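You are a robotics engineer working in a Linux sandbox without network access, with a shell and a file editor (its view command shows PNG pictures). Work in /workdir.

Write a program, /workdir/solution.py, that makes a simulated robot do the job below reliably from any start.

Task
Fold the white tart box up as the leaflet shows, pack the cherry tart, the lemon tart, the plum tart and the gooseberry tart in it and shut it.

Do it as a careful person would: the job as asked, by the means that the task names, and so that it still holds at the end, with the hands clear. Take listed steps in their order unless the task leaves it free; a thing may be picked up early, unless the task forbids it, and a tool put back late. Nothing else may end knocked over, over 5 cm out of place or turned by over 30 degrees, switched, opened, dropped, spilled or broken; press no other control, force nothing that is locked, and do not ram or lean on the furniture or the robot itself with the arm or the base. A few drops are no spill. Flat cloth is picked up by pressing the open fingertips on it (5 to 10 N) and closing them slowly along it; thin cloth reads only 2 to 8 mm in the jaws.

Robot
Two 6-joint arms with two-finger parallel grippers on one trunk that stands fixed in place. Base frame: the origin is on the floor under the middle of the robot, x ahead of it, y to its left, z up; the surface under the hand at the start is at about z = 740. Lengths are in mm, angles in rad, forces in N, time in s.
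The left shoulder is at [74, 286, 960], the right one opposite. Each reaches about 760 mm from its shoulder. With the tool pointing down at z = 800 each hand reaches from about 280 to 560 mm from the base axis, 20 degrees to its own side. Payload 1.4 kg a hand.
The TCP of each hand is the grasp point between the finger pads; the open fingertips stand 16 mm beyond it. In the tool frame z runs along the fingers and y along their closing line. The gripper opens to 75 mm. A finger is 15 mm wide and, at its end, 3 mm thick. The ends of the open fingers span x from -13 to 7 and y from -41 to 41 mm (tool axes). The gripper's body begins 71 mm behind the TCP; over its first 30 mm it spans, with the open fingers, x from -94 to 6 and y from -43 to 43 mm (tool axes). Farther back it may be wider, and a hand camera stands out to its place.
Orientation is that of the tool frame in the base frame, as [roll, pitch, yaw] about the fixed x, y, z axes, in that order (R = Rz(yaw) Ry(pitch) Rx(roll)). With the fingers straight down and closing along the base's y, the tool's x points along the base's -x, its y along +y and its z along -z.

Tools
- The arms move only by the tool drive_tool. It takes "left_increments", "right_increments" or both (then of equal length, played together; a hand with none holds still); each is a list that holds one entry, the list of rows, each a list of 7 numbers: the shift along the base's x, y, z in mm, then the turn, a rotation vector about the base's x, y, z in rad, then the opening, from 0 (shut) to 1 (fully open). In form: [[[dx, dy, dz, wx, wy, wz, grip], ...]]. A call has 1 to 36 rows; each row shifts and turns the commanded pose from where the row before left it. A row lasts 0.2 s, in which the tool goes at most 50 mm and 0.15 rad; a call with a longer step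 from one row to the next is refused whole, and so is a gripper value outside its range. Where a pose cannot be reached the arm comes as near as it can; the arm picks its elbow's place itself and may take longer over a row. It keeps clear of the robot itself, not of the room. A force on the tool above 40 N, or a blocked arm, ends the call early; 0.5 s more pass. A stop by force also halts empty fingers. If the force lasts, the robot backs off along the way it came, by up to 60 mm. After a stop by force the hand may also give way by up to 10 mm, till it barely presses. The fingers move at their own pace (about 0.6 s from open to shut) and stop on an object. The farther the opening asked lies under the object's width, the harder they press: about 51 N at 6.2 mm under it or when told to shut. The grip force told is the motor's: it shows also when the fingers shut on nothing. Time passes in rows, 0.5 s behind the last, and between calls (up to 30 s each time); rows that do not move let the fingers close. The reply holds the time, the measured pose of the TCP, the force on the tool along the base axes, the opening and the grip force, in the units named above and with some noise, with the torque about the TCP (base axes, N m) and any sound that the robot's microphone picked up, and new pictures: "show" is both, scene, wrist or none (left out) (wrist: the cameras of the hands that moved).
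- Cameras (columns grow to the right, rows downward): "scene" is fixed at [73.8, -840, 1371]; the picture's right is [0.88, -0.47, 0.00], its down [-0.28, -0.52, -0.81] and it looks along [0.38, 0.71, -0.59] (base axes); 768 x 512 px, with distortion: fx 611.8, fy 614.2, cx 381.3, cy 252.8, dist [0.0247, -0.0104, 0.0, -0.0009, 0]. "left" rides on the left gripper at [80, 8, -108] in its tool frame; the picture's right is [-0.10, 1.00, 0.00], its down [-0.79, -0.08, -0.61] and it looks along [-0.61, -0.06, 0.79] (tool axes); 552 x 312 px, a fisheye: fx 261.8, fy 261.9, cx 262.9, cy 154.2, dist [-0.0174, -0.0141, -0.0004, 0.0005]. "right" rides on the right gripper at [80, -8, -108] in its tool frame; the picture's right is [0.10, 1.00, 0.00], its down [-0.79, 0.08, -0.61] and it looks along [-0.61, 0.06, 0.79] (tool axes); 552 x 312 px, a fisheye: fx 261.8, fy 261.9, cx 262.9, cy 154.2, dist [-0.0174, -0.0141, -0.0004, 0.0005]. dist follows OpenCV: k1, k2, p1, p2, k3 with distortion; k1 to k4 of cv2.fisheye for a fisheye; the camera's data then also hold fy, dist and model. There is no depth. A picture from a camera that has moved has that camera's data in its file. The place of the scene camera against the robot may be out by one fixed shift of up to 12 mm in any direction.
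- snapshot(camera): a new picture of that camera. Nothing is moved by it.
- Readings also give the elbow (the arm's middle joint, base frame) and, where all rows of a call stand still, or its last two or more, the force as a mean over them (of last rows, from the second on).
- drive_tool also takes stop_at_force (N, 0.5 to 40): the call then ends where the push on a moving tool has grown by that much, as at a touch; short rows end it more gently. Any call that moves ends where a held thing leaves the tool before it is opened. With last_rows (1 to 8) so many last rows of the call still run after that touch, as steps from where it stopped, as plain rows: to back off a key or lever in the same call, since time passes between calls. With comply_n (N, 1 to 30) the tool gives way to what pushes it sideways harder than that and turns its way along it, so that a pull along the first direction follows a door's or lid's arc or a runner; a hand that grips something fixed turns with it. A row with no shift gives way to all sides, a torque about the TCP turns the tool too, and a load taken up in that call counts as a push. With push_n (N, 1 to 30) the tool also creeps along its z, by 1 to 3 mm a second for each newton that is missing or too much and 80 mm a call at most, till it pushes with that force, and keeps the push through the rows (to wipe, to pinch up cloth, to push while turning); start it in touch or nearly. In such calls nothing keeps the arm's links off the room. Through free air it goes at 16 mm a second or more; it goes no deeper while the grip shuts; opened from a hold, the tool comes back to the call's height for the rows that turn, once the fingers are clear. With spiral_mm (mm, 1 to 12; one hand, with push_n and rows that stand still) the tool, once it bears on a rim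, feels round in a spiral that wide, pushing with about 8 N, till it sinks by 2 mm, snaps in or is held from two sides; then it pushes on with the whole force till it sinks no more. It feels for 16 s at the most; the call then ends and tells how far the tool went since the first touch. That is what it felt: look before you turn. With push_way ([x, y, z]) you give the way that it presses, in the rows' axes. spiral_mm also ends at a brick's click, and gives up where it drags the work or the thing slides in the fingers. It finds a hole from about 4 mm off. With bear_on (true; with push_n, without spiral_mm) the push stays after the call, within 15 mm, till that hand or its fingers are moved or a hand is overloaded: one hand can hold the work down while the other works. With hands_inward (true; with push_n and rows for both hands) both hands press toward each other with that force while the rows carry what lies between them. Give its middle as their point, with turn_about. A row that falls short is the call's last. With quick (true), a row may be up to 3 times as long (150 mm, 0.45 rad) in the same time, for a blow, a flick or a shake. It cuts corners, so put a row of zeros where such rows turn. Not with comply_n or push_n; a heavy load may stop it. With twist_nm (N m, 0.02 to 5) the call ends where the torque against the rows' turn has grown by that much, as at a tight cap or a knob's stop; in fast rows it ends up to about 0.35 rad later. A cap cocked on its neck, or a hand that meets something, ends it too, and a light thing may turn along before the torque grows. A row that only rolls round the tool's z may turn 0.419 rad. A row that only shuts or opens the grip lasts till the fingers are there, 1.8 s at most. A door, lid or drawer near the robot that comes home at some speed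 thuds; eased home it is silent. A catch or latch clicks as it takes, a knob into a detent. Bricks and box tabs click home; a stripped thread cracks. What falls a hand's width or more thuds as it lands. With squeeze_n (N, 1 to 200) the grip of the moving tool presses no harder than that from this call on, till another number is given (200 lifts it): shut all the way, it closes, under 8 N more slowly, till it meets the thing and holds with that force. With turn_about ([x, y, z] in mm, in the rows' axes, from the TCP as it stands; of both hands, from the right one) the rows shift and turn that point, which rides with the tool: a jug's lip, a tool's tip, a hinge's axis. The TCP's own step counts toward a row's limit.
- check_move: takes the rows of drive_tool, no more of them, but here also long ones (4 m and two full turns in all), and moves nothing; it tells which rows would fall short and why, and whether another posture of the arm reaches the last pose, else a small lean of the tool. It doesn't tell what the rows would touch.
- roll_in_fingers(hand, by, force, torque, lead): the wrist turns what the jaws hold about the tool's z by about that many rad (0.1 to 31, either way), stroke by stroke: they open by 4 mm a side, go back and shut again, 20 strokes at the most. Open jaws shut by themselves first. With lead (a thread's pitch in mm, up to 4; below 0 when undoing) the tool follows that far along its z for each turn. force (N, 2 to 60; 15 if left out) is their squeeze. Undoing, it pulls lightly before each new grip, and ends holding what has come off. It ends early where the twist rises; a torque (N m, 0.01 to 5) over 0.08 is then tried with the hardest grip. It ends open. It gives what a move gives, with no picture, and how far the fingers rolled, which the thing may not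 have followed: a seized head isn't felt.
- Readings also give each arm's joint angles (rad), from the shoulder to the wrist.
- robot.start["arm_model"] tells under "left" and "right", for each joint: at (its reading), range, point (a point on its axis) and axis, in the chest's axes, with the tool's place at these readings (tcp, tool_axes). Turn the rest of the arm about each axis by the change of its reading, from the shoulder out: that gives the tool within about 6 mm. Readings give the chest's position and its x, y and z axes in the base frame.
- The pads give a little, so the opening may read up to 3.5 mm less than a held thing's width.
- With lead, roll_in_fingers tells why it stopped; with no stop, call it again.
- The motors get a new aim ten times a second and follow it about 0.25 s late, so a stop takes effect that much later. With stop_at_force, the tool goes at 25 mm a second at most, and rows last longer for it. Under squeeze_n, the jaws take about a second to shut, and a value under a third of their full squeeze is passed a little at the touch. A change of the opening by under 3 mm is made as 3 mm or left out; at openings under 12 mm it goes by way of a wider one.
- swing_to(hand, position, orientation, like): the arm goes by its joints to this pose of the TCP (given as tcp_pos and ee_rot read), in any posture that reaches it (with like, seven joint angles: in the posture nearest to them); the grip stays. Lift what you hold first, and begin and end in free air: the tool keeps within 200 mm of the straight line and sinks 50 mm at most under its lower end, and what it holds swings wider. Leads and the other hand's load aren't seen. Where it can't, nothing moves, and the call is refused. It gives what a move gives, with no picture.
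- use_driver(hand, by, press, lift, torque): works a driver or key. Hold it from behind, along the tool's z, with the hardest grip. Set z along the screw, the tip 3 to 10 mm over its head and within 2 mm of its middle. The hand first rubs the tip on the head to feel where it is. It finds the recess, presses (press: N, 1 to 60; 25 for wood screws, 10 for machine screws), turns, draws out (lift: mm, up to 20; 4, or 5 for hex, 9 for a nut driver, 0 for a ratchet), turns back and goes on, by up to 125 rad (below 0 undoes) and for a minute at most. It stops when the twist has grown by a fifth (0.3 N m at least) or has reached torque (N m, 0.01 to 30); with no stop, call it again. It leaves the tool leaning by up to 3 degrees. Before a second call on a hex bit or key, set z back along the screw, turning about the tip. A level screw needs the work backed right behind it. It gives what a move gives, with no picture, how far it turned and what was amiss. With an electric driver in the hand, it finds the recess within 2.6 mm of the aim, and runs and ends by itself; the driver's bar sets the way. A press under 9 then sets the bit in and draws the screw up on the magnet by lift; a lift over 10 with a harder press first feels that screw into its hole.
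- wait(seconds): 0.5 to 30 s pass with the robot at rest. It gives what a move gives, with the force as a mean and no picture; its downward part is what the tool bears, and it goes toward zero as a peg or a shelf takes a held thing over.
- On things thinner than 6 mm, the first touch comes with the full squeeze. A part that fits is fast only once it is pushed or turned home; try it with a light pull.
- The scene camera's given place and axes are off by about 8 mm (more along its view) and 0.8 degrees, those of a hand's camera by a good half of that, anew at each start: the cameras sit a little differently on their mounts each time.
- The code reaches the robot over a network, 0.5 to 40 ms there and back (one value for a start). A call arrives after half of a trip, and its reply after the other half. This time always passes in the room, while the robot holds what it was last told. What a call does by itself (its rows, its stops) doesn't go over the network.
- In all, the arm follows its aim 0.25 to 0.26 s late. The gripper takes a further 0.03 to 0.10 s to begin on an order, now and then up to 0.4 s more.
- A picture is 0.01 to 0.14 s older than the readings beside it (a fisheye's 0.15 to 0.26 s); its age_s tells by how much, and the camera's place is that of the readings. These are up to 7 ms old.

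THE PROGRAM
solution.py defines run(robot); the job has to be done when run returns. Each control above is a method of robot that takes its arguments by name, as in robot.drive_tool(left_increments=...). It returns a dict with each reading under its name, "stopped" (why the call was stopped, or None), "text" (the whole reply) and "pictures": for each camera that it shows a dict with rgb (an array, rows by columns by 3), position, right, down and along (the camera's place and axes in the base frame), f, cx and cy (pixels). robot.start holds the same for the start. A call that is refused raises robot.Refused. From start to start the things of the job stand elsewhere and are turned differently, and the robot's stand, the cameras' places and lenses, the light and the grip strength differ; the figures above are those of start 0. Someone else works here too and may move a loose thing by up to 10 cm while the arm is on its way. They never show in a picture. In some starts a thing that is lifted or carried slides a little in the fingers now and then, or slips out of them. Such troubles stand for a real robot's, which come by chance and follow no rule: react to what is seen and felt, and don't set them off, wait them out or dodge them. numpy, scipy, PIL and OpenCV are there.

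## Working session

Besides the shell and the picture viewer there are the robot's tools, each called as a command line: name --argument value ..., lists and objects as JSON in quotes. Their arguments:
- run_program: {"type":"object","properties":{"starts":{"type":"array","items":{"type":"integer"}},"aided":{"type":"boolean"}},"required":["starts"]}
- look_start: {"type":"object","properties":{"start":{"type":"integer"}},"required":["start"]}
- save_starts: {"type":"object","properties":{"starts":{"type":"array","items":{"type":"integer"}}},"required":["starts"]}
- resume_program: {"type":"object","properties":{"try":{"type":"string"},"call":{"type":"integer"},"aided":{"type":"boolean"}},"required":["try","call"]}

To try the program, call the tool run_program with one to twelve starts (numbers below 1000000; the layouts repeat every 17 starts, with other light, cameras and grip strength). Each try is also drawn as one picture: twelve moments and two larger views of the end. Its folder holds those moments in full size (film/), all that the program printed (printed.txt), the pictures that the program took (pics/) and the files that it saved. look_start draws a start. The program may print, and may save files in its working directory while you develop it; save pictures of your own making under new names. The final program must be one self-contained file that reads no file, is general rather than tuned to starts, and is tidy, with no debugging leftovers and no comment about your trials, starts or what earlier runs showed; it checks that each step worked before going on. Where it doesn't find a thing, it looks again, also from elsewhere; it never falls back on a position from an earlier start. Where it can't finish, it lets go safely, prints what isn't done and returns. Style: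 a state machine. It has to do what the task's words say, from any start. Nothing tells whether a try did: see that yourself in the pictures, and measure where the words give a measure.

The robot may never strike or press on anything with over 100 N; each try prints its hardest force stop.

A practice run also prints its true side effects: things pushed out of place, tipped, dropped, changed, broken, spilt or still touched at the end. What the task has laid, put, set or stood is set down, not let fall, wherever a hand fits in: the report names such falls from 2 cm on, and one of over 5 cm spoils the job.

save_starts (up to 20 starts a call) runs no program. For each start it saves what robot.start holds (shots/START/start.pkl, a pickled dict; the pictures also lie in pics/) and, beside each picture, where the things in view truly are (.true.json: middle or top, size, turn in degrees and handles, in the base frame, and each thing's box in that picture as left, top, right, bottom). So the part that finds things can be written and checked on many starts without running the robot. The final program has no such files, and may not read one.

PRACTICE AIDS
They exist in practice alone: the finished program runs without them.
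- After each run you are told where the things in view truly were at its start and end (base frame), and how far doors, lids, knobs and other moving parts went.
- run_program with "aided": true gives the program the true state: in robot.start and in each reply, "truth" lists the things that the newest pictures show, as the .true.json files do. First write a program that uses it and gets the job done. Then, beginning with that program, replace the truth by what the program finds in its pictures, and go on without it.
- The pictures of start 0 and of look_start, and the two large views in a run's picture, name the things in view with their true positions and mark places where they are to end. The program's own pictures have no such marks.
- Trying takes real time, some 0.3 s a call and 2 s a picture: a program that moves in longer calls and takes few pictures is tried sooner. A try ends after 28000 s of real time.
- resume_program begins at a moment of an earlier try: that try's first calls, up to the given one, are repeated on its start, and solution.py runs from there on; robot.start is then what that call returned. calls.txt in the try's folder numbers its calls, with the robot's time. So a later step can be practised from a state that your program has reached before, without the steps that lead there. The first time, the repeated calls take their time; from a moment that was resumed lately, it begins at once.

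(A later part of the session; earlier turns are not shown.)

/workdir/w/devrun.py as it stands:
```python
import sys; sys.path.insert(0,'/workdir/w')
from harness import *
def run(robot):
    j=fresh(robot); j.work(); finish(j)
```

View /workdir/runs/102_start101/film.png

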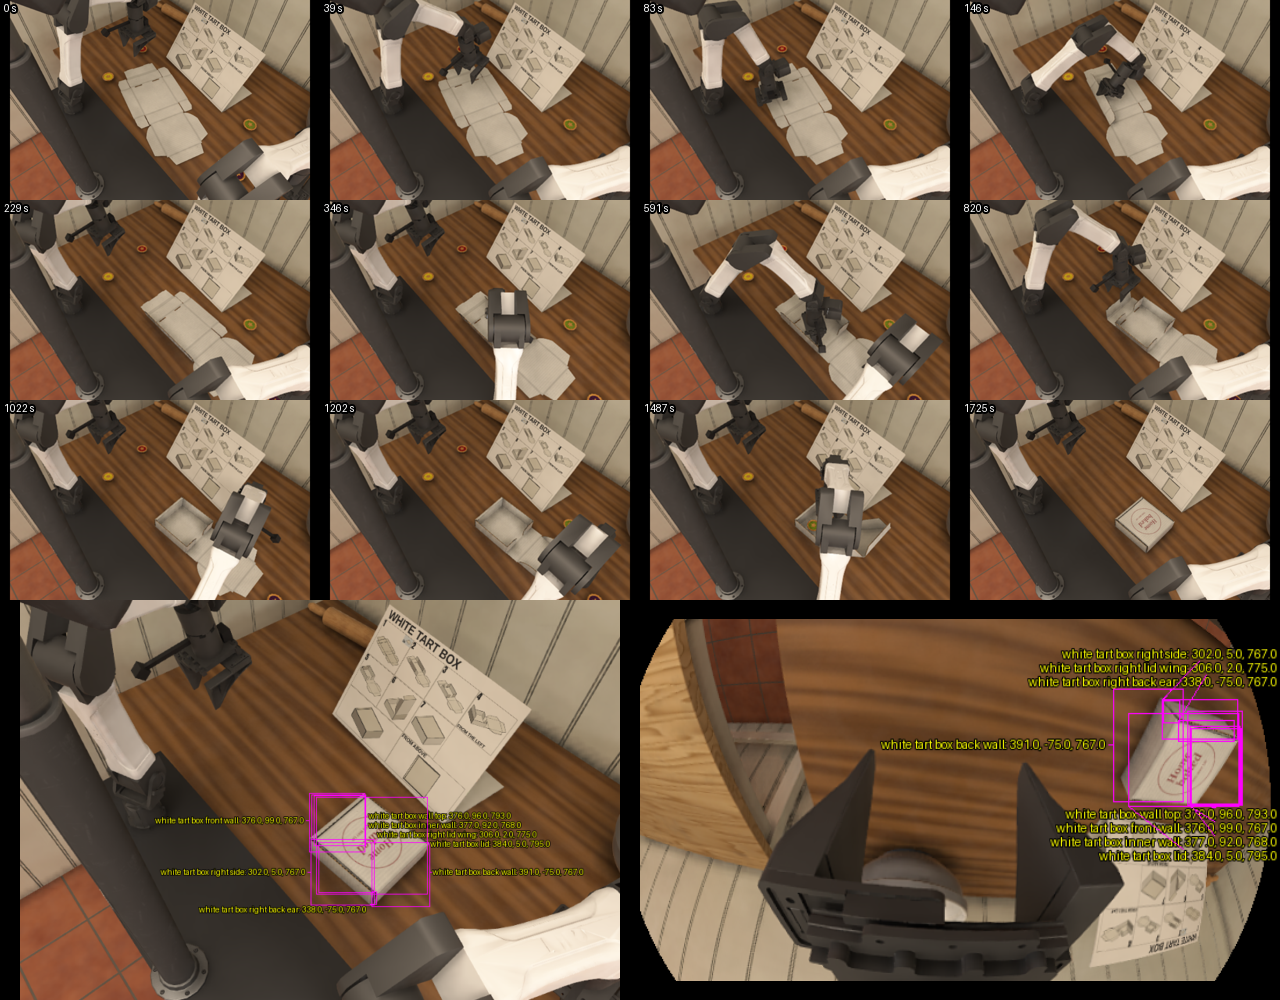

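```bash
cd /workdir; ls runs/102_start101/ runs/102_start101/film | head -40; cp w/devrun.py solution.py; cat w/lg.py
```

```text
runs/102_start101/:
calls.txt
film
film.png
pics
printed.txt
solution.py

runs/102_start101/film:
00_0s.png
01_39s.png
02_83s.png
03_146s.png
04_229s.png
05_346s.png
06_591s.png
07_820s.png
08_1022s.png
09_1202s.png
10_1487s.png
11_1725s.png
import sys,glob,re,itertools
AB={'find the things':'find','raise a side':'S1','raise the far side':'FS','raise the near side':'NS','crease the inner wall':'in','raise the front wall':'fr','lock the front wall':'lock','fold the far wing':'FW','fold the near wing':'NW','fold the flap':'fl','crease the back wall':'ba','raise the lid':'lid','pack the tarts':'pack','shut the lid':'shut','press the lid home':'press','bring the carton within reach':'MOVE','find the carton again':'REFIND','put the tart down':'PUT','find the tarts':'TARTS'}
verbose='-v' in sys.argv
for a in [a for a in sys.argv[1:] if a[0]!='-']:
  for d in sorted(glob.glob('/workdir/runs/%s*'%a.replace('s','_start')) if 's' not in a else glob.glob('/workdir/runs/'+a.replace('s','_start')),key=lambda d:int(d.split('start')[1])):
    L=open(d+'/log.txt').read().split('\n'); st=[]; odd=[]; cur=''; q=[]
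    for l in L:
        m=re.match(r'#(\d+) t(\d+) (.*)',l)
        if m: cur=AB.get(m[3],'ear'); st.append((cur,m[1])); continue
        m=re.search(r' q([\d./]+)',l)
        if m: q.append(max(map(float,m[1].split('/'))))
        if re.search(r'FAIL|UPSET|NO PLAN|\d!|>>|tilt',l) and 'click' not in l and not l.startswith('END'):
            l=re.sub(r'; the commanded pose is now the measured one|stopped in |\(hand on something outside\)','',l.strip()); l=re.sub(r'\(-?\d+ -?\d+ y-?\d+\) ','',l); odd.append('   [%s] %s'%(cur,l[:130]))
    g=[(k,list(v)) for k,v in itertools.groupby(st,key=lambda x:x[0])]
    print(d.split('/')[-1],' '.join('%s%s'%(k,'*%d'%len(v) if len(v)>1 else '') for k,v in g)[:420],'minq',min(q or [0]))
    lim=40 if verbose else 6
    print('\n'.join(odd[:lim]+(['   ... %d more'%(len(odd)-lim)] if len(odd)>lim else []))) if odd else 0
    cp=[l for l in L if 'count_packed' in l][-1:]
    if cp: print('   ',re.findall(r'([A-Za-z])\([^)]*\)d\([^)]*\)in(\([^)]*\))',cp[0]))
    try: print('   ',open(d+'/printed.txt').read().strip()[-300:].split('Not done')[0][-200:])
    except: pass
```

run_program --starts '[103,104,105,106,107,108,109,110,111,112,113,114]' --aided true

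```text
start 103: the program ran to its end; ended at 1730 s after 856 calls; force stops 0; side effects: none; picture: runs/103_start103/film.png
truly, at the start (base frame, mm): white tart box middle [403.0, -16.0, 741.0], turned -144.0 degrees; cherry tart middle [388.0, 229.0, 750.0], turned 53.0 degrees; white tart box inside top [404.0, -17.0, 743.0], turned -144.0 degrees; lemon tart middle [663.0, 286.0, 750.0], turned -63.0 degrees; plum tart middle [396.0, -387.0, 750.0], turned 173.0 degrees; gooseberry tart middle [533.0, -503.0, 750.0], turned -99.0 degrees; white tart box front wall middle [337.0, 75.0, 741.0], turned to -0.0 degrees (shut 90.0, open 0.0); white tart box wall top middle [320.0, 98.0, 741.0], turned to -0.0 degrees (shut 90.0, open 0.0); white tart box inner wall middle [303.0, 121.0, 741.0], turned to -0.0 degrees (shut 90.0, open 0.0); white tart box right back ear middle [382.0, -169.0, 741.0], turned to 0.0 degrees (shut 90.0, open 0.0); white tart box right front ear middle [250.0, 12.0, 741.0], turned to -0.0 degrees (shut 90.0, open 0.0); white tart box left front ear middle [423.0, 138.0, 741.0], turned to -0.0 degrees (shut 90.0, open 0.0); white tart box right lid wing middle [456.0, -253.0, 741.0], turned to 0.0 degrees (shut 90.0, open 0.0); white tart box right side middle [316.0, -79.0, 741.0], turned to -0.0 degrees (shut 90.0, open 0.0); white tart box left side middle [489.0, 47.0, 741.0], turned to -0.0 degrees (shut 90.0, open 0.0); white tart box back wall middle [469.0, -107.0, 741.0], turned to -0.0 degrees (shut 90.0, open 0.0)
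truly, at the end (base frame, mm): white tart box middle [384.0, 26.0, 741.0], turned 178.0 degrees; white tart box wall top middle [387.0, 110.0, 793.0], turned to 79.3 degrees (shut 90.0, open 0.0); white tart box front wall middle [387.0, 113.0, 767.0], turned to 89.5 degrees (shut 90.0, open 0.0); white tart box inner wall middle [387.0, 106.0, 769.0], turned to 99.8 degrees (shut 90.0, open 0.0); white tart box lid flap middle [387.0, 101.0, 770.0], turned to 86.7 degrees (shut 90.0, open 0.0); white tart box right back ear middle [327.0, -55.0, 767.0], turned to 89.6 degrees (shut 90.0, open 0.0); white tart box back wall middle [380.0, -61.0, 767.0], turned to 87.6 degrees (shut 90.0, open 0.0); white tart box right side middle [302.0, 30.0, 767.0], turned to 89.4 degrees (shut 90.0, open 0.0); white tart box right lid wing middle [306.0, 26.0, 772.0], turned to 87.9 degrees (shut 90.0, open 0.0); white tart box lid middle [383.0, 19.0, 792.0], turned to 93.0 degrees (shut 90.0, open 0.0)
truly, parts that move: white tart box front wall turns from 90 (shut) to 0 (open) degrees: -0 at the start, -0 to 90.6 on the way, 89.5 at the end; white tart box wall top turns from 90 (shut) to 0 (open) degrees: -0 at the start, -0.1 to 81 on the way, 79.3 at the end; white tart box inner wall turns from 90 (shut) to 0 (open) degrees: -0 at the start, -0 to 134.1 on the way, 99.8 at the end; white tart box right back ear turns from 90 (shut) to 0 (open) degrees: 0 at the start, -0.3 to 151.2 on the way, 89.6 at the end; white tart box right front ear turns from 90 (shut) to 0 (open) degrees: -0 at the start, -0 to 151.9 on the way, 89.6 at the end; white tart box left front ear turns from 90 (shut) to 0 (open) degrees: -0 at the start, -1.9 to 150.8 on the way, 89.6 at the end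; white tart box right lid wing turns from 90 (shut) to 0 (open) degrees: 0 at the start, 0 to 141.5 on the way, 87.9 at the end; white tart box right side turns from 90 (shut) to 0 (open) degrees: -0 at the start, -0 to 132.7 on the way, 89.4 at the end
The box is folded, packed and shut.

start 104: the program ran to its end; ended at 1918 s after 1028 calls; force stops 0; side effects: none; picture: runs/103_start104/film.png
truly, at the start (base frame, mm): white tart box middle [396.0, 153.0, 741.0], turned -174.0 degrees; cherry tart middle [506.0, 485.0, 750.0], turned 120.0 degrees; white tart box inside top [396.0, 152.0, 743.0], turned -174.0 degrees; lemon tart middle [518.0, 394.0, 750.0], turned -88.0 degrees; plum tart middle [449.0, -249.0, 750.0], turned -151.0 degrees; gooseberry tart middle [342.0, -296.0, 750.0], turned -133.0 degrees; white tart box front wall middle [384.0, 265.0, 741.0], turned to -0.0 degrees (shut 90.0, open 0.0); white tart box wall top middle [381.0, 294.0, 741.0], turned to -0.0 degrees (shut 90.0, open 0.0); white tart box inner wall middle [379.0, 322.0, 741.0], turned to -0.0 degrees (shut 90.0, open 0.0); white tart box right front ear middle [278.0, 255.0, 741.0], turned to -0.0 degrees (shut 90.0, open 0.0); white tart box left front ear middle [491.0, 276.0, 741.0], turned to -0.0 degrees (shut 90.0, open 0.0); white tart box right lid wing middle [322.0, -78.0, 741.0], turned to 0.0 degrees (shut 90.0, open 0.0); white tart box right side middle [289.0, 143.0, 741.0], turned to -0.0 degrees (shut 90.0, open 0.0); white tart box right back ear middle [301.0, 31.0, 741.0], turned to 0.0 degrees (shut 90.0, open 0.0); white tart box left side middle [502.0, 164.0, 741.0], turned to -0.0 degrees (shut 90.0, open 0.0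); white tart box lid middle [418.0, -65.0, 741.0], turned to 0.0 degrees (shut 90.0, open 0.0)
truly, at the end (base frame, mm): white tart box middle [390.0, -2.0, 741.0], turned -176.0 degrees; white tart box wall top middle [384.0, 81.0, 793.0], turned to 88.4 degrees (shut 90.0, open 0.0); white tart box right back ear middle [343.0, -90.0, 767.0], turned to 89.4 degrees (shut 90.0, open 0.0); white tart box front wall middle [383.0, 84.0, 767.0], turned to 89.4 degrees (shut 90.0, open 0.0); white tart box back wall middle [397.0, -90.0, 767.0], turned to 87.5 degrees (shut 90.0, open 0.0); white tart box inner wall middle [384.0, 77.0, 768.0], turned to 90.8 degrees (shut 90.0, open 0.0); white tart box lid flap middle [384.0, 73.0, 772.0], turned to 87.4 degrees (shut 90.0, open 0.0); white tart box right lid wing middle [313.0, -12.0, 773.0], turned to 87.8 degrees (shut 90.0, open 0.0); white tart box lid middle [391.0, -9.0, 793.0], turned to 92.2 degrees (shut 90.0, open 0.0); white tart box right side middle [308.0, -9.0, 767.0], turned to 89.2 degrees (shut 90.0, open 0.0)
truly, parts that move: white tart box front wall turns from 90 (shut) to 0 (open) degrees: -0 at the start, -1.1 to 91.3 on the way, 89.4 at the end; white tart box wall top turns from 90 (shut) to 0 (open) degrees: -0 at the start, -1 to 90.2 on the way, 88.4 at the end; white tart box inner wall turns from 90 (shut) to 0 (open) degrees: -0 at the start, -0 to 144.2 on the way, 90.8 at the end; white tart box right front ear turns from 90 (shut) to 0 (open) degrees: -0 at the start, -2.2 to 152.7 on the way, 89.6 at the end; white tart box left front ear turns from 90 (shut) to 0 (open) degrees: -0 at the start, -3.2 to 151.2 on the way, 89.6 at the end; white tart box right lid wing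 turns from 90 (shut) to 0 (open) degrees: 0 at the start, 0 to 156.8 on the way, 87.8 at the end; white tart box right side turns from 90 (shut) to 0 (open) degrees: -0 at the start, -0 to 135.5 on the way, 89.2 at the end; white tart box right back ear turns from 90 (shut) to 0 (open) degrees: 0 at the start, -2.1 to 151.7 on the way, 89.4 at the end
The box is folded, packed and shut.

start 105: the program ran to its end; ended at 2099 s after 1029 calls; force stops 0; side effects: none; picture: runs/103_start105/film.png
truly, at the start (base frame, mm): white tart box middle [397.0, -11.0, 741.0], turned 150.0 degrees; cherry tart middle [326.0, 274.0, 750.0], turned 111.0 degrees; white tart box inside top [396.0, -13.0, 743.0], turned 150.0 degrees; lemon tart middle [484.0, 353.0, 750.0], turned 47.0 degrees; plum tart middle [375.0, -460.0, 750.0], turned 68.0 degrees; gooseberry tart middle [444.0, -302.0, 750.0], turned -10.0 degrees; white tart box left lid wing middle [367.0, -252.0, 741.0], turned to 0.0 degrees (shut 90.0, open 0.0); white tart box left back ear middle [432.0, -162.0, 741.0], turned to 0.0 degrees (shut 90.0, open 0.0); white tart box back wall middle [340.0, -108.0, 741.0], turned to -0.0 degrees (shut 90.0, open 0.0); white tart box lid middle [285.0, -200.0, 741.0], turned to 0.0 degrees (shut 90.0, open 0.0); white tart box right front ear middle [361.0, 140.0, 741.0], turned to -0.0 degrees (shut 90.0, open 0.0); white tart box right side middle [304.0, 43.0, 741.0], turned to 0.0 degrees (shut 90.0, open 0.0); white tart box left side middle [489.0, -66.0, 741.0], turned to -0.0 degrees (shut 90.0, open 0.0); white tart box lid flap middle [233.0, -288.0, 741.0], turned to 0.0 degrees (shut 90.0, open 0.0); white tart box right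 lid wing middle [200.0, -154.0, 741.0], turned to 0.0 degrees (shut 90.0, open 0.0); white tart box right back ear middle [248.0, -53.0, 741.0], turned to 0.0 degrees (shut 90.0, open 0.0)
truly, at the end (base frame, mm): white tart box middle [375.0, -3.0, 741.0], turned 176.0 degrees; white tart box wall top middle [382.0, 80.0, 793.0], turned to 79.3 degrees (shut 90.0, open 0.0); white tart box front wall middle [382.0, 83.0, 767.0], turned to 89.5 degrees (shut 90.0, open 0.0); white tart box inner wall middle [381.0, 76.0, 769.0], turned to 99.8 degrees (shut 90.0, open 0.0); white tart box lid flap middle [381.0, 72.0, 771.0], turned to 87.0 degrees (shut 90.0, open 0.0); white tart box back wall middle [369.0, -91.0, 767.0], turned to 87.6 degrees (shut 90.0, open 0.0); white tart box right side middle [294.0, 3.0, 767.0], turned to 89.3 degrees (shut 90.0, open 0.0); white tart box right lid wing middle [298.0, -1.0, 772.0], turned to 88.2 degrees (shut 90.0, open 0.0); white tart box lid middle [375.0, -10.0, 792.0], turned to 92.7 degrees (shut 90.0, open 0.0)
truly, parts that move: white tart box left lid wing turns from 90 (shut) to 0 (open) degrees: 0 at the start, 0 to 157.4 on the way, 93.1 at the end; white tart box left back ear turns from 90 (shut) to 0 (open) degrees: 0 at the start, -3.7 to 152 on the way, 89.7 at the end; white tart box back wall turns from 90 (shut) to 0 (open) degrees: -0 at the start, -0.4 to 90.5 on the way, 87.6 at the end; white tart box lid turns from 90 (shut) to 0 (open) degrees: 0 at the start, -3.3 to 92.7 on the way, 92.7 at the end; white tart box right front ear turns from 90 (shut) to 0 (open) degrees: -0 at the start, -1.3 to 152.1 on the way, 89.6 at the end; white tart box right side turns from 90 (shut) to 0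 (open) degrees: 0 at the start, 0 to 134.9 on the way, 89.3 at the end; white tart box left side turns from 90 (shut) to 0 (open) degrees: -0 at the start, -0 to 136.4 on the way, 89.3 at the end; white tart box lid flap turns from 90 (shut) to 0 (open) degrees: 0 at the start, 0 to 113.4 on the way, 87 at the end
The box is folded, packed and shut.

start 106: the program ran to its end; ended at 2127 s after 1058 calls; force stops 0; side effects: none; picture: runs/103_start106/film.png
truly, at the start (base frame, mm): white tart box middle [512.0, 156.0, 741.0], turned 170.0 degrees; cherry tart middle [384.0, 476.0, 750.0], turned -158.0 degrees; white tart box inside top [512.0, 154.0, 743.0], turned 170.0 degrees; lemon tart middle [701.0, 379.0, 750.0], turned 97.0 degrees; plum tart middle [406.0, -256.0, 750.0], turned 76.0 degrees; gooseberry tart middle [349.0, -337.0, 750.0], turned -92.0 degrees; white tart box right side middle [407.0, 175.0, 741.0], turned to -0.0 degrees (shut 90.0, open 0.0); white tart box right lid wing middle [378.0, -46.0, 741.0], turned to 0.0 degrees (shut 90.0, open 0.0); white tart box right front ear middle [427.0, 285.0, 741.0], turned to -0.0 degrees (shut 90.0, open 0.0); white tart box right back ear middle [388.0, 65.0, 741.0], turned to 0.0 degrees (shut 90.0, open 0.0); white tart box lid middle [474.0, -60.0, 741.0], turned to 0.0 degrees (shut 90.0, open 0.0); white tart box front wall middle [532.0, 266.0, 741.0], turned to -0.0 degrees (shut 90.0, open 0.0); white tart box back wall middle [493.0, 45.0, 741.0], turned to -0.0 degrees (shut 90.0, open 0.0); white tart box lid flap middle [456.0, -161.0, 741.0], turned to 0.0 degrees (shut 90.0, open 0.0); white tart box wall top middle [537.0, 295.0, 741.0], turned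 to -0.0 degrees (shut 90.0, open 0.0); white tart box inner wall middle [542.0, 323.0, 741.0], turned to -0.0 degrees (shut 90.0, open 0.0)
truly, at the end (base frame, mm): white tart box middle [394.0, -2.0, 741.0], turned -177.0 degrees; white tart box back wall middle [400.0, -90.0, 767.0], turned to 87.5 degrees (shut 90.0, open 0.0); white tart box wall top middle [390.0, 81.0, 793.0], turned to 88.4 degrees (shut 90.0, open 0.0); white tart box front wall middle [389.0, 84.0, 767.0], turned to 89.4 degrees (shut 90.0, open 0.0); white tart box inner wall middle [390.0, 77.0, 768.0], turned to 90.8 degrees (shut 90.0, open 0.0); white tart box lid flap middle [390.0, 73.0, 772.0], turned to 87.3 degrees (shut 90.0, open 0.0); white tart box right lid wing middle [317.0, -11.0, 773.0], turned to 87.8 degrees (shut 90.0, open 0.0); white tart box lid middle [395.0, -9.0, 793.0], turned to 92.4 degrees (shut 90.0, open 0.0); white tart box right side middle [313.0, -7.0, 767.0], turned to 89.3 degrees (shut 90.0, open 0.0)
truly, parts that move: white tart box right side turns from 90 (shut) to 0 (open) degrees: -0 at the start, -0 to 135.7 on the way, 89.3 at the end; white tart box right lid wing turns from 90 (shut) to 0 (open) degrees: 0 at the start, 0 to 143.9 on the way, 87.8 at the end; white tart box right front ear turns from 90 (shut) to 0 (open) degrees: -0 at the start, -2.6 to 151.8 on the way, 89.6 at the end; white tart box right back ear turns from 90 (shut) to 0 (open) degrees: 0 at the start, -2.6 to 152 on the way, 89.5 at the end; white tart box lid turns from 90 (shut) to 0 (open) degrees: 0 at the start, -5.9 to 92.4 on the way, 92.4 at the end; white tart box front wall turns from 90 (shut) to 0 (open) degrees: -0 at the start, -0.1 to 90.6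 on the way, 89.4 at the end; white tart box back wall turns from 90 (shut) to 0 (open) degrees: -0 at the start, -3.2 to 90.5 on the way, 87.5 at the end; white tart box lid flap turns from 90 (shut) to 0 (open) degrees: 0 at the start, 0 to 114.3 on the way, 87.3 at the end
The box is folded, packed and shut.

start 107: the program ran to its end; ended at 2025 s after 954 calls; force stops 0; side effects: none; picture: runs/103_start107/film.png
truly, at the start (base frame, mm): white tart box middle [480.0, -38.0, 741.0], turned -174.0 degrees; cherry tart middle [453.0, 383.0, 750.0], turned -130.0 degrees; white tart box inside top [480.0, -40.0, 743.0], turned -174.0 degrees; lemon tart middle [583.0, 246.0, 750.0], turned 121.0 degrees; plum tart middle [340.0, -350.0, 750.0], turned 123.0 degrees; gooseberry tart middle [588.0, -476.0, 750.0], turned -50.0 degrees; white tart box right back ear middle [384.0, -160.0, 741.0], turned to 0.0 degrees (shut 90.0, open 0.0); white tart box right front ear middle [362.0, 63.0, 741.0], turned to -0.0 degrees (shut 90.0, open 0.0); white tart box right side middle [373.0, -49.0, 741.0], turned to -0.0 degrees (shut 90.0, open 0.0); white tart box right lid wing middle [405.0, -269.0, 741.0], turned to 0.0 degrees (shut 90.0, open 0.0); white tart box back wall middle [491.0, -150.0, 741.0], turned to -0.0 degrees (shut 90.0, open 0.0); white tart box inner wall middle [463.0, 131.0, 741.0], turned to -0.0 degrees (shut 90.0, open 0.0); white tart box wall top middle [466.0, 102.0, 741.0], turned to -0.0 degrees (shut 90.0, open 0.0); white tart box front wall middle [469.0, 74.0, 741.0], turned to -0.0 degrees (shut 90.0, open 0.0); white tart box lid middle [501.0, -256.0, 741.0], turned to 0.0 degrees (shut 90.0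, open 0.0); white tart box lid flap middle [511.0, -358.0, 741.0], turned to 0.0 degrees (shut 90.0, open 0.0)
truly, at the end (base frame, mm): white tart box middle [393.0, -8.0, 741.0], turned -174.0 degrees; white tart box wall top middle [385.0, 76.0, 793.0], turned to 87.9 degrees (shut 90.0, open 0.0); white tart box right back ear middle [348.0, -96.0, 767.0], turned to 89.4 degrees (shut 90.0, open 0.0); white tart box front wall middle [385.0, 79.0, 767.0], turned to 89.4 degrees (shut 90.0, open 0.0); white tart box inner wall middle [385.0, 72.0, 768.0], turned to 91.3 degrees (shut 90.0, open 0.0); white tart box lid flap middle [386.0, 67.0, 772.0], turned to 87.4 degrees (shut 90.0, open 0.0); white tart box back wall middle [401.0, -95.0, 767.0], turned to 87.5 degrees (shut 90.0, open 0.0); white tart box right lid wing middle [316.0, -19.0, 773.0], turned to 87.8 degrees (shut 90.0, open 0.0); white tart box right side middle [312.0, -15.0, 767.0], turned to 89.2 degrees (shut 90.0, open 0.0); white tart box lid middle [394.0, -15.0, 793.0], turned to 92.2 degrees (shut 90.0, open 0.0)
truly, parts that move: white tart box right back ear turns from 90 (shut) to 0 (open) degrees: 0 at the start, 0 to 152 on the way, 89.4 at the end; white tart box right front ear turns from 90 (shut) to 0 (open) degrees: -0 at the start, -0 to 151.9 on the way, 89.6 at the end; white tart box right side turns from 90 (shut) to 0 (open) degrees: -0 at the start, -0 to 133.6 on the way, 89.2 at the end; white tart box right lid wing turns from 90 (shut) to 0 (open) degrees: 0 at the start, 0 to 148.7 on the way, 87.8 at the end; white tart box back wall turns from 90 (shut) to 0 (open) degrees: -0 at the start, -0.8 to 90.5 on the way, 87.5 at the end; white tart box inner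 wall turns from 90 (shut) to 0 (open) degrees: -0 at the start, -0 to 137.1 on the way, 91.3 at the end; white tart box wall top turns from 90 (shut) to 0 (open) degrees: -0 at the start, -0.1 to 89.9 on the way, 87.9 at the end; white tart box front wall turns from 90 (shut) to 0 (open) degrees: -0 at the start, -0.2 to 90.7 on the way, 89.4 at the end
The box is folded, packed and shut.

start 108: the program ran to its end; ended at 2020 s after 972 calls; force stops 0; side effects: none; picture: runs/103_start108/film.png
truly, at the start (base frame, mm): white tart box middle [347.0, 43.0, 741.0], turned 174.0 degrees; cherry tart middle [350.0, 306.0, 750.0], turned 8.0 degrees; white tart box inside top [347.0, 41.0, 743.0], turned 174.0 degrees; lemon tart middle [482.0, 314.0, 750.0], turned -10.0 degrees; plum tart middle [283.0, -355.0, 750.0], turned 31.0 degrees; gooseberry tart middle [433.0, -400.0, 750.0], turned -162.0 degrees; white tart box wall top middle [361.0, 183.0, 741.0], turned to -0.0 degrees (shut 90.0, open 0.0); white tart box inner wall middle [364.0, 212.0, 741.0], turned to -0.0 degrees (shut 90.0, open 0.0); white tart box front wall middle [358.0, 155.0, 741.0], turned to -0.0 degrees (shut 90.0, open 0.0); white tart box lid middle [325.0, -175.0, 741.0], turned to 0.0 degrees (shut 90.0, open 0.0); white tart box back wall middle [336.0, -69.0, 741.0], turned to -0.0 degrees (shut 90.0, open 0.0); white tart box right lid wing middle [228.0, -169.0, 741.0], turned to 0.0 degrees (shut 90.0, open 0.0); white tart box left front ear middle [465.0, 144.0, 741.0], turned to -0.0 degrees (shut 90.0, open 0.0); white tart box right back ear middle [229.0, -57.0, 741.0], turned to 0.0 degrees (shut 90.0, open 0.0); white tart box right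 front ear middle [252.0, 166.0, 741.0], turned to -0.0 degrees (shut 90.0, open 0.0); white tart box left lid wing middle [421.0, -188.0, 741.0], turned to 0.0 degrees (shut 90.0, open 0.0)
truly, at the end (base frame, mm): white tart box middle [371.0, 15.0, 741.0], turned -176.0 degrees; white tart box wall top middle [365.0, 98.0, 793.0], turned to 86.9 degrees (shut 90.0, open 0.0); white tart box front wall middle [364.0, 101.0, 767.0], turned to 89.4 degrees (shut 90.0, open 0.0); white tart box inner wall middle [365.0, 94.0, 768.0], turned to 92.3 degrees (shut 90.0, open 0.0); white tart box lid flap middle [365.0, 90.0, 774.0], turned to 87.9 degrees (shut 90.0, open 0.0); white tart box right back ear middle [324.0, -73.0, 767.0], turned to 89.4 degrees (shut 90.0, open 0.0); white tart box back wall middle [377.0, -73.0, 767.0], turned to 87.4 degrees (shut 90.0, open 0.0); white tart box lid middle [371.0, 7.0, 794.0], turned to 91.7 degrees (shut 90.0, open 0.0); white tart box right lid wing middle [294.0, 5.0, 774.0], turned to 87.8 degrees (shut 90.0, open 0.0); white tart box right side middle [289.0, 8.0, 767.0], turned to 89.2 degrees (shut 90.0, open 0.0)
truly, parts that move: white tart box wall top turns from 90 (shut) to 0 (open) degrees: -0 at the start, -0.1 to 88.7 on the way, 86.9 at the end; white tart box inner wall turns from 90 (shut) to 0 (open) degrees: -0 at the start, -0 to 145.7 on the way, 92.3 at the end; white tart box front wall turns from 90 (shut) to 0 (open) degrees: -0 at the start, -0.4 to 91.4 on the way, 89.4 at the end; white tart box lid turns from 90 (shut) to 0 (open) degrees: 0 at the start, -4.6 to 91.7 on the way, 91.7 at the end; white tart box back wall turns from 90 (shut) to 0 (open) degrees: -0 at the start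, -0.2 to 90.5 on the way, 87.4 at the end; white tart box right lid wing turns from 90 (shut) to 0 (open) degrees: 0 at the start, 0 to 156.1 on the way, 87.8 at the end; white tart box left front ear turns from 90 (shut) to 0 (open) degrees: -0 at the start, -2.8 to 151.5 on the way, 89.6 at the end; white tart box right back ear turns from 90 (shut) to 0 (open) degrees: 0 at the start, 0 to 152.2 on the way, 89.4 at the end
The box is folded, packed and shut.

start 109: the program ran to its end; ended at 2100 s after 972 calls; force stops 0; side effects: none; picture: runs/103_start109/film.png
truly, at the start (base frame, mm): white tart box middle [479.0, 126.0, 741.0], turned -168.0 degrees; cherry tart middle [382.0, 394.0, 750.0], turned 69.0 degrees; white tart box inside top [479.0, 124.0, 743.0], turned -168.0 degrees; lemon tart middle [607.0, 351.0, 750.0], turned 92.0 degrees; plum tart middle [403.0, -309.0, 750.0], turned 112.0 degrees; gooseberry tart middle [490.0, -374.0, 750.0], turned 157.0 degrees; white tart box right back ear middle [397.0, -5.0, 741.0], turned to 0.0 degrees (shut 90.0, open 0.0); white tart box right lid wing middle [429.0, -112.0, 741.0], turned to 0.0 degrees (shut 90.0, open 0.0); white tart box right front ear middle [352.0, 215.0, 741.0], turned to -0.0 degrees (shut 90.0, open 0.0); white tart box right side middle [374.0, 104.0, 741.0], turned to -0.0 degrees (shut 90.0, open 0.0); white tart box lid middle [523.0, -89.0, 741.0], turned to 0.0 degrees (shut 90.0, open 0.0); white tart box back wall middle [502.0, 16.0, 741.0], turned to -0.0 degrees (shut 90.0, open 0.0); white tart box front wall middle [457.0, 236.0, 741.0], turned to -0.0 degrees (shut 90.0, open 0.0); white tart box lid flap middle [543.0, -189.0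, 741.0], turned to 0.0 degrees (shut 90.0, open 0.0); white tart box wall top middle [451.0, 264.0, 741.0], turned to -0.0 degrees (shut 90.0, open 0.0); white tart box inner wall middle [445.0, 292.0, 741.0], turned to -0.0 degrees (shut 90.0, open 0.0)
truly, at the end (base frame, mm): white tart box middle [369.0, 10.0, 741.0], turned -168.0 degrees; white tart box wall top middle [352.0, 92.0, 793.0], turned to 88.9 degrees (shut 90.0, open 0.0); white tart box front wall middle [352.0, 96.0, 767.0], turned to 89.4 degrees (shut 90.0, open 0.0); white tart box right back ear middle [334.0, -82.0, 767.0], turned to 89.4 degrees (shut 90.0, open 0.0); white tart box inner wall middle [353.0, 89.0, 767.0], turned to 90.3 degrees (shut 90.0, open 0.0); white tart box lid flap middle [354.0, 84.0, 771.0], turned to 87.2 degrees (shut 90.0, open 0.0); white tart box back wall middle [387.0, -75.0, 767.0], turned to 87.5 degrees (shut 90.0, open 0.0); white tart box right lid wing middle [294.0, -9.0, 773.0], turned to 87.8 degrees (shut 90.0, open 0.0); white tart box right side middle [289.0, -6.0, 767.0], turned to 89.3 degrees (shut 90.0, open 0.0); white tart box lid middle [371.0, 3.0, 792.0], turned to 92.5 degrees (shut 90.0, open 0.0)
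truly, parts that move: white tart box right back ear turns from 90 (shut) to 0 (open) degrees: 0 at the start, 0 to 151.6 on the way, 89.4 at the end; white tart box right lid wing turns from 90 (shut) to 0 (open) degrees: 0 at the start, 0 to 149.5 on the way, 87.8 at the end; white tart box right front ear turns from 90 (shut) to 0 (open) degrees: -0 at the start, -0 to 151.7 on the way, 89.6 at the end; white tart box right side turns from 90 (shut) to 0 (open) degrees: -0 at the start, -0 to 130.3 on the way, 89.3 at the end; white tart box lid turns from 90 (shut) to 0 (open) degrees: 0 at the start, -3.4 to 92.5 on the way, 92.5 at the end; white tart box back wall turns from 90 (shut) to 0 (open) degrees: -0 at the start, -0.1 to 90.5 on the way, 87.5 at the end; white tart box front wall turns from 90 (shut) to 0 (open) degrees: -0 at the start, -0.6 to 91.3 on the way, 89.4 at the end; white tart box lid flap turns from 90 (shut) to 0 (open) degrees: 0 at the start, 0 to 112.6 on the way, 87.2 at the end
The box is folded, packed and shut.

start 110: the program ran to its end; ended at 1871 s after 917 calls; force stops 1, the hardest at 40 N; side effects: none; picture: runs/103_start110/film.png
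truly, at the start (base frame, mm): white tart box middle [358.0, -24.0, 741.0], turned 150.0 degrees; cherry tart middle [227.0, 286.0, 750.0], turned 148.0 degrees; white tart box inside top [357.0, -25.0, 743.0], turned 150.0 degrees; lemon tart middle [513.0, 181.0, 750.0], turned -129.0 degrees; plum tart middle [320.0, -409.0, 750.0], turned -8.0 degrees; gooseberry tart middle [402.0, -350.0, 750.0], turned -74.0 degrees; white tart box right side middle [265.0, 30.0, 741.0], turned to -0.0 degrees (shut 90.0, open 0.0); white tart box left lid wing middle [330.0, -265.0, 741.0], turned to 0.0 degrees (shut 90.0, open 0.0); white tart box right front ear middle [322.0, 127.0, 741.0], turned to -0.0 degrees (shut 90.0, open 0.0); white tart box left back ear middle [395.0, -174.0, 741.0], turned to 0.0 degrees (shut 90.0, open 0.0); white tart box right back ear middle [209.0, -67.0, 741.0], turned to 0.0 degrees (shut 90.0, open 0.0); white tart box lid middle [248.0, -214.0, 741.0], turned to 0.0 degrees (shut 90.0, open 0.0); white tart box front wall middle [414.0, 73.0, 741.0], turned to -0.0 degrees (shut 90.0, open 0.0); white tart box wall top middle [429.0, 98.0, 741.0], turned to -0.0 degrees (shut 90.0, open 0.0); white tart box back wall middle [302.0, -121.0, 741.0], turned to -0.0 degrees (shut 90.0, open 0.0); white tart box inner wall middle [443.0, 123.0, 741.0], turned to -0.0 degrees (shut 90.0, open 0.0)
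truly, at the end (base frame, mm): white tart box middle [384.0, -17.0, 741.0], turned 178.0 degrees; white tart box right back ear middle [327.0, -98.0, 767.0], turned to 89.5 degrees (shut 90.0, open 0.0); white tart box back wall middle [380.0, -105.0, 767.0], turned to 87.5 degrees (shut 90.0, open 0.0); white tart box wall top middle [387.0, 67.0, 793.0], turned to 82.7 degrees (shut 90.0, open 0.0); white tart box front wall middle [387.0, 70.0, 767.0], turned to 89.5 degrees (shut 90.0, open 0.0); white tart box inner wall middle [386.0, 63.0, 768.0], turned to 96.4 degrees (shut 90.0, open 0.0); white tart box lid flap middle [386.0, 58.0, 771.0], turned to 87.0 degrees (shut 90.0, open 0.0); white tart box right lid wing middle [306.0, -18.0, 772.0], turned to 87.9 degrees (shut 90.0, open 0.0); white tart box lid middle [383.0, -24.0, 792.0], turned to 92.6 degrees (shut 90.0, open 0.0); white tart box right side middle [302.0, -14.0, 767.0], turned to 89.3 degrees (shut 90.0, open 0.0)
truly, parts that move: white tart box right side turns from 90 (shut) to 0 (open) degrees: -0 at the start, -0 to 134.3 on the way, 89.3 at the end; white tart box left lid wing turns from 90 (shut) to 0 (open) degrees: 0 at the start, 0 to 153.6 on the way, 87.9 at the end; white tart box right front ear turns from 90 (shut) to 0 (open) degrees: -0 at the start, -0.2 to 152.1 on the way, 89.6 at the end; white tart box left back ear turns from 90 (shut) to 0 (open) degrees: 0 at the start, -2 to 151.5 on the way, 89.5 at the end; white tart box right back ear turns from 90 (shut) to 0 (open) degrees: 0 at the start, -0.2 to 151.1 on the way, 89.5 at the end; white tart box lid turns from 90 (shut) to 0 (open) degrees: 0 at the start, -4.5 to 92.6 on the way, 92.6 at the end;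 white tart box front wall turns from 90 (shut) to 0 (open) degrees: -0 at the start, -0.4 to 91.4 on the way, 89.5 at the end; white tart box wall top turns from 90 (shut) to 0 (open) degrees: -0 at the start, -0.1 to 84.8 on the way, 82.7 at the end
The box is folded, packed and shut.

start 111: the program ran to its end; ended at 2186 s after 1053 calls; force stops 1, the hardest at 40 N; side effects: none; picture: runs/103_start111/film.png
truly, at the start (base frame, mm): white tart box middle [417.0, 9.0, 741.0], turned -163.0 degrees; cherry tart middle [307.0, 273.0, 750.0], turned 173.0 degrees; white tart box inside top [418.0, 8.0, 743.0], turned -163.0 degrees; lemon tart middle [459.0, 341.0, 750.0], turned -108.0 degrees; plum tart middle [340.0, -315.0, 750.0], turned 61.0 degrees; gooseberry tart middle [498.0, -465.0, 750.0], turned 66.0 degrees; white tart box right front ear middle [282.0, 85.0, 741.0], turned to -0.0 degrees (shut 90.0, open 0.0); white tart box wall top middle [375.0, 144.0, 741.0], turned to -0.0 degrees (shut 90.0, open 0.0); white tart box inner wall middle [367.0, 171.0, 741.0], turned to -0.0 degrees (shut 90.0, open 0.0); white tart box front wall middle [384.0, 116.0, 741.0], turned to -0.0 degrees (shut 90.0, open 0.0); white tart box right side middle [315.0, -23.0, 741.0], turned to -0.0 degrees (shut 90.0, open 0.0); white tart box left front ear middle [486.0, 148.0, 741.0], turned to -0.0 degrees (shut 90.0, open 0.0); white tart box right back ear middle [349.0, -129.0, 741.0], turned to 0.0 degrees (shut 90.0, open 0.0); white tart box right lid wing middle [391.0, -232.0, 741.0], turned to 0.0 degrees (shut 90.0, open 0.0); white tart box left side middle [520.0, 41.0, 741.0], turned to -0.0 degrees (shut 90.0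, open 0.0); white tart box back wall middle [451.0, -98.0, 741.0], turned to -0.0 degrees (shut 90.0, open 0.0)
truly, at the end (base frame, mm): white tart box middle [357.0, -7.0, 741.0], turned -178.0 degrees; white tart box wall top middle [355.0, 76.0, 793.0], turned to 87.9 degrees (shut 90.0, open 0.0); white tart box right back ear middle [307.0, -92.0, 767.0], turned to 89.4 degrees (shut 90.0, open 0.0); white tart box front wall middle [355.0, 80.0, 767.0], turned to 89.4 degrees (shut 90.0, open 0.0); white tart box back wall middle [360.0, -95.0, 767.0], turned to 87.5 degrees (shut 90.0, open 0.0); white tart box inner wall middle [355.0, 73.0, 768.0], turned to 91.3 degrees (shut 90.0, open 0.0); white tart box lid flap middle [355.0, 68.0, 772.0], turned to 87.4 degrees (shut 90.0, open 0.0); white tart box right lid wing middle [280.0, -13.0, 773.0], turned to 87.8 degrees (shut 90.0, open 0.0); white tart box lid middle [358.0, -14.0, 793.0], turned to 92.2 degrees (shut 90.0, open 0.0); white tart box right side middle [276.0, -10.0, 767.0], turned to 89.2 degrees (shut 90.0, open 0.0)
truly, parts that move: white tart box right front ear turns from 90 (shut) to 0 (open) degrees: -0 at the start, -0 to 151.8 on the way, 89.6 at the end; white tart box wall top turns from 90 (shut) to 0 (open) degrees: -0 at the start, -0.1 to 89.7 on the way, 87.9 at the end; white tart box inner wall turns from 90 (shut) to 0 (open) degrees: -0 at the start, -0 to 128.4 on the way, 91.3 at the end; white tart box front wall turns from 90 (shut) to 0 (open) degrees: -0 at the start, -1.4 to 90.8 on the way, 89.4 at the end; white tart box right side turns from 90 (shut) to 0 (open) degrees: -0 at the start, -0 to 131.5 on the way, 89.2 at the end; white tart box left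 front ear turns from 90 (shut) to 0 (open) degrees: -0 at the start, -2.8 to 151 on the way, 89.6 at the end; white tart box right back ear turns from 90 (shut) to 0 (open) degrees: 0 at the start, 0 to 151.4 on the way, 89.4 at the end; white tart box right lid wing turns from 90 (shut) to 0 (open) degrees: 0 at the start, 0 to 147.6 on the way, 87.8 at the end
The box is folded, packed and shut.

start 112: the program ran to its end; ended at 2088 s after 1022 calls; force stops 0; side effects: none; picture: runs/103_start112/film.png
truly, at the start (base frame, mm): white tart box middle [470.0, -90.0, 741.0], turned -160.0 degrees; cherry tart middle [412.0, 238.0, 750.0], turned 17.0 degrees; white tart box inside top [470.0, -92.0, 743.0], turned -160.0 degrees; lemon tart middle [570.0, 330.0, 750.0], turned -44.0 degrees; plum tart middle [409.0, -449.0, 750.0], turned -56.0 degrees; gooseberry tart middle [722.0, -441.0, 750.0], turned -77.0 degrees; white tart box right back ear middle [407.0, -232.0, 741.0], turned to 0.0 degrees (shut 90.0, open 0.0); white tart box right side middle [369.0, -127.0, 741.0], turned to 0.0 degrees (shut 90.0, open 0.0); white tart box inner wall middle [412.0, 69.0, 741.0], turned to -0.0 degrees (shut 90.0, open 0.0); white tart box wall top middle [422.0, 43.0, 741.0], turned to -0.0 degrees (shut 90.0, open 0.0); white tart box right front ear middle [331.0, -21.0, 741.0], turned to -0.0 degrees (shut 90.0, open 0.0); white tart box front wall middle [431.0, 16.0, 741.0], turned to -0.0 degrees (shut 90.0, open 0.0); white tart box right lid wing middle [454.0, -332.0, 741.0], turned to 0.0 degrees (shut 90.0, open 0.0); white tart box back wall middle [508.0, -196.0, 741.0], turned to -0.0 degrees (shut 90.0, open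 0.0); white tart box left front ear middle [532.0, 52.0, 741.0], turned to -0.0 degrees (shut 90.0, open 0.0); white tart box lid middle [544.0, -296.0, 741.0], turned to 0.0 degrees (shut 90.0, open 0.0)
truly, at the end (base frame, mm): white tart box middle [418.0, 0.0, 741.0], turned 179.0 degrees; white tart box wall top middle [419.0, 84.0, 793.0], turned to 79.0 degrees (shut 90.0, open 0.0); white tart box front wall middle [419.0, 87.0, 767.0], turned to 89.6 degrees (shut 90.0, open 0.0); white tart box inner wall middle [419.0, 80.0, 769.0], turned to 100.0 degrees (shut 90.0, open 0.0); white tart box lid flap middle [419.0, 75.0, 770.0], turned to 86.7 degrees (shut 90.0, open 0.0); white tart box back wall middle [417.0, -88.0, 767.0], turned to 87.6 degrees (shut 90.0, open 0.0); white tart box right side middle [336.0, 1.0, 767.0], turned to 89.4 degrees (shut 90.0, open 0.0); white tart box right lid wing middle [340.0, -3.0, 772.0], turned to 87.9 degrees (shut 90.0, open 0.0); white tart box lid middle [418.0, -7.0, 792.0], turned to 93.0 degrees (shut 90.0, open 0.0)
truly, parts that move: white tart box right back ear turns from 90 (shut) to 0 (open) degrees: 0 at the start, 0 to 151.4 on the way, 89.6 at the end; white tart box right side turns from 90 (shut) to 0 (open) degrees: 0 at the start, 0 to 131.7 on the way, 89.4 at the end; white tart box inner wall turns from 90 (shut) to 0 (open) degrees: -0 at the start, -0 to 143.1 on the way, 100 at the end; white tart box wall top turns from 90 (shut) to 0 (open) degrees: -0 at the start, -0.1 to 81 on the way, 79 at the end; white tart box right front ear turns from 90 (shut) to 0 (open) degrees: -0 at the start, -0 to 151.3 on the way, 89.6 at the end; white tart box front wall turns from 90 (shut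) to 0 (open) degrees: -0 at the start, -0.2 to 90.7 on the way, 89.6 at the end; white tart box right lid wing turns from 90 (shut) to 0 (open) degrees: 0 at the start, 0 to 144.5 on the way, 87.9 at the end; white tart box back wall turns from 90 (shut) to 0 (open) degrees: -0 at the start, -0.5 to 90.5 on the way, 87.6 at the end
The box is folded, packed and shut.

start 113: the program ran to its end; ended at 1973 s after 958 calls; force stops 0; side effects: none; picture: runs/103_start113/film.png
truly, at the start (base frame, mm): white tart box middle [456.0, 37.0, 741.0], turned -177.0 degrees; cherry tart middle [392.0, 442.0, 750.0], turned 79.0 degrees; white tart box inside top [456.0, 35.0, 743.0], turned -177.0 degrees; lemon tart middle [623.0, 300.0, 750.0], turned -90.0 degrees; plum tart middle [535.0, -403.0, 750.0], turned -133.0 degrees; gooseberry tart middle [393.0, -406.0, 750.0], turned 123.0 degrees; white tart box lid flap middle [474.0, -284.0, 741.0], turned to 0.0 degrees (shut 90.0, open 0.0); white tart box right lid wing middle [372.0, -191.0, 741.0], turned to 0.0 degrees (shut 90.0, open 0.0); white tart box inner wall middle [447.0, 206.0, 741.0], turned to -0.0 degrees (shut 90.0, open 0.0); white tart box wall top middle [449.0, 178.0, 741.0], turned to -0.0 degrees (shut 90.0, open 0.0); white tart box right front ear middle [343.0, 144.0, 741.0], turned to -0.0 degrees (shut 90.0, open 0.0); white tart box lid middle [468.0, -182.0, 741.0], turned to 0.0 degrees (shut 90.0, open 0.0); white tart box front wall middle [450.0, 149.0, 741.0], turned to -0.0 degrees (shut 90.0, open 0.0)
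truly, at the end (base frame, mm): white tart box middle [398.0, 4.0, 741.0], turned 177.0 degrees; white tart box wall top middle [403.0, 87.0, 793.0], turned to 80.0 degrees (shut 90.0, open 0.0); white tart box front wall middle [403.0, 90.0, 767.0], turned to 89.5 degrees (shut 90.0, open 0.0); white tart box inner wall middle [402.0, 83.0, 769.0], turned to 99.1 degrees (shut 90.0, open 0.0); white tart box lid flap middle [402.0, 79.0, 770.0], turned to 86.7 degrees (shut 90.0, open 0.0); white tart box back wall middle [393.0, -84.0, 767.0], turned to 87.5 degrees (shut 90.0, open 0.0); white tart box right side middle [316.0, 8.0, 767.0], turned to 89.4 degrees (shut 90.0, open 0.0); white tart box right lid wing middle [320.0, 4.0, 772.0], turned to 87.9 degrees (shut 90.0, open 0.0)
truly, parts that move: white tart box lid flap turns from 90 (shut) to 0 (open) degrees: 0 at the start, 0 to 105.6 on the way, 86.7 at the end; white tart box right lid wing turns from 90 (shut) to 0 (open) degrees: 0 at the start, 0 to 145.9 on the way, 87.9 at the end; white tart box inner wall turns from 90 (shut) to 0 (open) degrees: -0 at the start, -0 to 130.5 on the way, 99.1 at the end; white tart box wall top turns from 90 (shut) to 0 (open) degrees: -0 at the start, -0.1 to 81.7 on the way, 80 at the end; white tart box right front ear turns from 90 (shut) to 0 (open) degrees: -0 at the start, -0 to 152.3 on the way, 89.6 at the end; white tart box lid turns from 90 (shut) to 0 (open) degrees: 0 at the start, -11.3 to 93.1 on the way, 93.1 at the end; white tart box front wall turns from 90 (shut) to 0 (open) degrees: -0 at the start, -0.1 to 90.6 on the way, 89.5 at the end; white tart box right back ear turns from 90 (shut) to 0 (open) degrees: 0 at the start, 0 to 152.3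 on the way, 89.5 at the end
The box is folded, packed and shut.

start 114: the program ran to its end; ended at 2006 s after 955 calls; force stops 0; side effects: none; picture: runs/103_start114/film.png
truly, at the start (base frame, mm): white tart box middle [521.0, 157.0, 741.0], turned -160.0 degrees; cherry tart middle [340.0, 308.0, 750.0], turned -178.0 degrees; white tart box inside top [521.0, 156.0, 743.0], turned -160.0 degrees; lemon tart middle [546.0, 456.0, 750.0], turned 28.0 degrees; plum tart middle [461.0, -209.0, 750.0], turned -110.0 degrees; gooseberry tart middle [603.0, -246.0, 750.0], turned -129.0 degrees; white tart box right front ear middle [381.0, 225.0, 741.0], turned to -0.0 degrees (shut 90.0, open 0.0); white tart box wall top middle [472.0, 289.0, 741.0], turned to -0.0 degrees (shut 90.0, open 0.0); white tart box inner wall middle [462.0, 316.0, 741.0], turned to -0.0 degrees (shut 90.0, open 0.0); white tart box front wall middle [482.0, 262.0, 741.0], turned to -0.0 degrees (shut 90.0, open 0.0); white tart box right side middle [420.0, 120.0, 741.0], turned to -0.0 degrees (shut 90.0, open 0.0); white tart box right back ear middle [459.0, 15.0, 741.0], turned to 0.0 degrees (shut 90.0, open 0.0); white tart box right lid wing middle [507.0, -85.0, 741.0], turned to 0.0 degrees (shut 90.0, open 0.0); white tart box left front ear middle [582.0, 300.0, 741.0], turned to -0.0 degrees (shut 90.0, open 0.0); white tart box left side middle [621.0, 194.0, 741.0], turned to -0.0 degrees (shut 90.0, open 0.0); white tart box back wall middle [560.0, 52.0, 741.0], turned to -0.0 degrees (shut 90.0, open 0.0)
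truly, at the end (base frame, mm): white tart box middle [395.0, 2.0, 741.0], turned -175.0 degrees; white tart box wall top middle [387.0, 86.0, 793.0], turned to 84.8 degrees (shut 90.0, open 0.0); white tart box right back ear middle [350.0, -86.0, 767.0], turned to 89.6 degrees (shut 90.0, open 0.0); white tart box front wall middle [387.0, 89.0, 767.0], turned to 89.5 degrees (shut 90.0, open 0.0); white tart box inner wall middle [388.0, 82.0, 768.0], turned to 94.3 degrees (shut 90.0, open 0.0); white tart box lid flap middle [388.0, 77.0, 771.0], turned to 87.1 degrees (shut 90.0, open 0.0); white tart box back wall middle [404.0, -85.0, 767.0], turned to 87.6 degrees (shut 90.0, open 0.0); white tart box right lid wing middle [318.0, -9.0, 772.0], turned to 87.9 degrees (shut 90.0, open 0.0); white tart box right side middle [314.0, -5.0, 767.0], turned to 89.3 degrees (shut 90.0, open 0.0); white tart box lid middle [396.0, -5.0, 792.0], turned to 92.6 degrees (shut 90.0, open 0.0)
truly, parts that move: white tart box right front ear turns from 90 (shut) to 0 (open) degrees: -0 at the start, -0 to 152.5 on the way, 89.6 at the end; white tart box wall top turns from 90 (shut) to 0 (open) degrees: -0 at the start, -0.1 to 86.7 on the way, 84.8 at the end; white tart box inner wall turns from 90 (shut) to 0 (open) degrees: -0 at the start, -0 to 135.3 on the way, 94.3 at the end; white tart box front wall turns from 90 (shut) to 0 (open) degrees: -0 at the start, -0.5 to 90.6 on the way, 89.5 at the end; white tart box right side turns from 90 (shut) to 0 (open) degrees: -0 at the start, -0 to 133.9 on the way, 89.3 at the end; white tart box right back ear turns from 90 (shut) to 0 (open) degrees: 0 at the start, -0.5 to 151.6 on the way, 89.6 at the end; white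 tart box right lid wing turns from 90 (shut) to 0 (open) degrees: 0 at the start, 0 to 151.6 on the way, 87.9 at the end; white tart box left front ear turns from 90 (shut) to 0 (open) degrees: -0 at the start, -6.2 to 151.1 on the way, 89.6 at the end
The box is folded, packed and shut.
```

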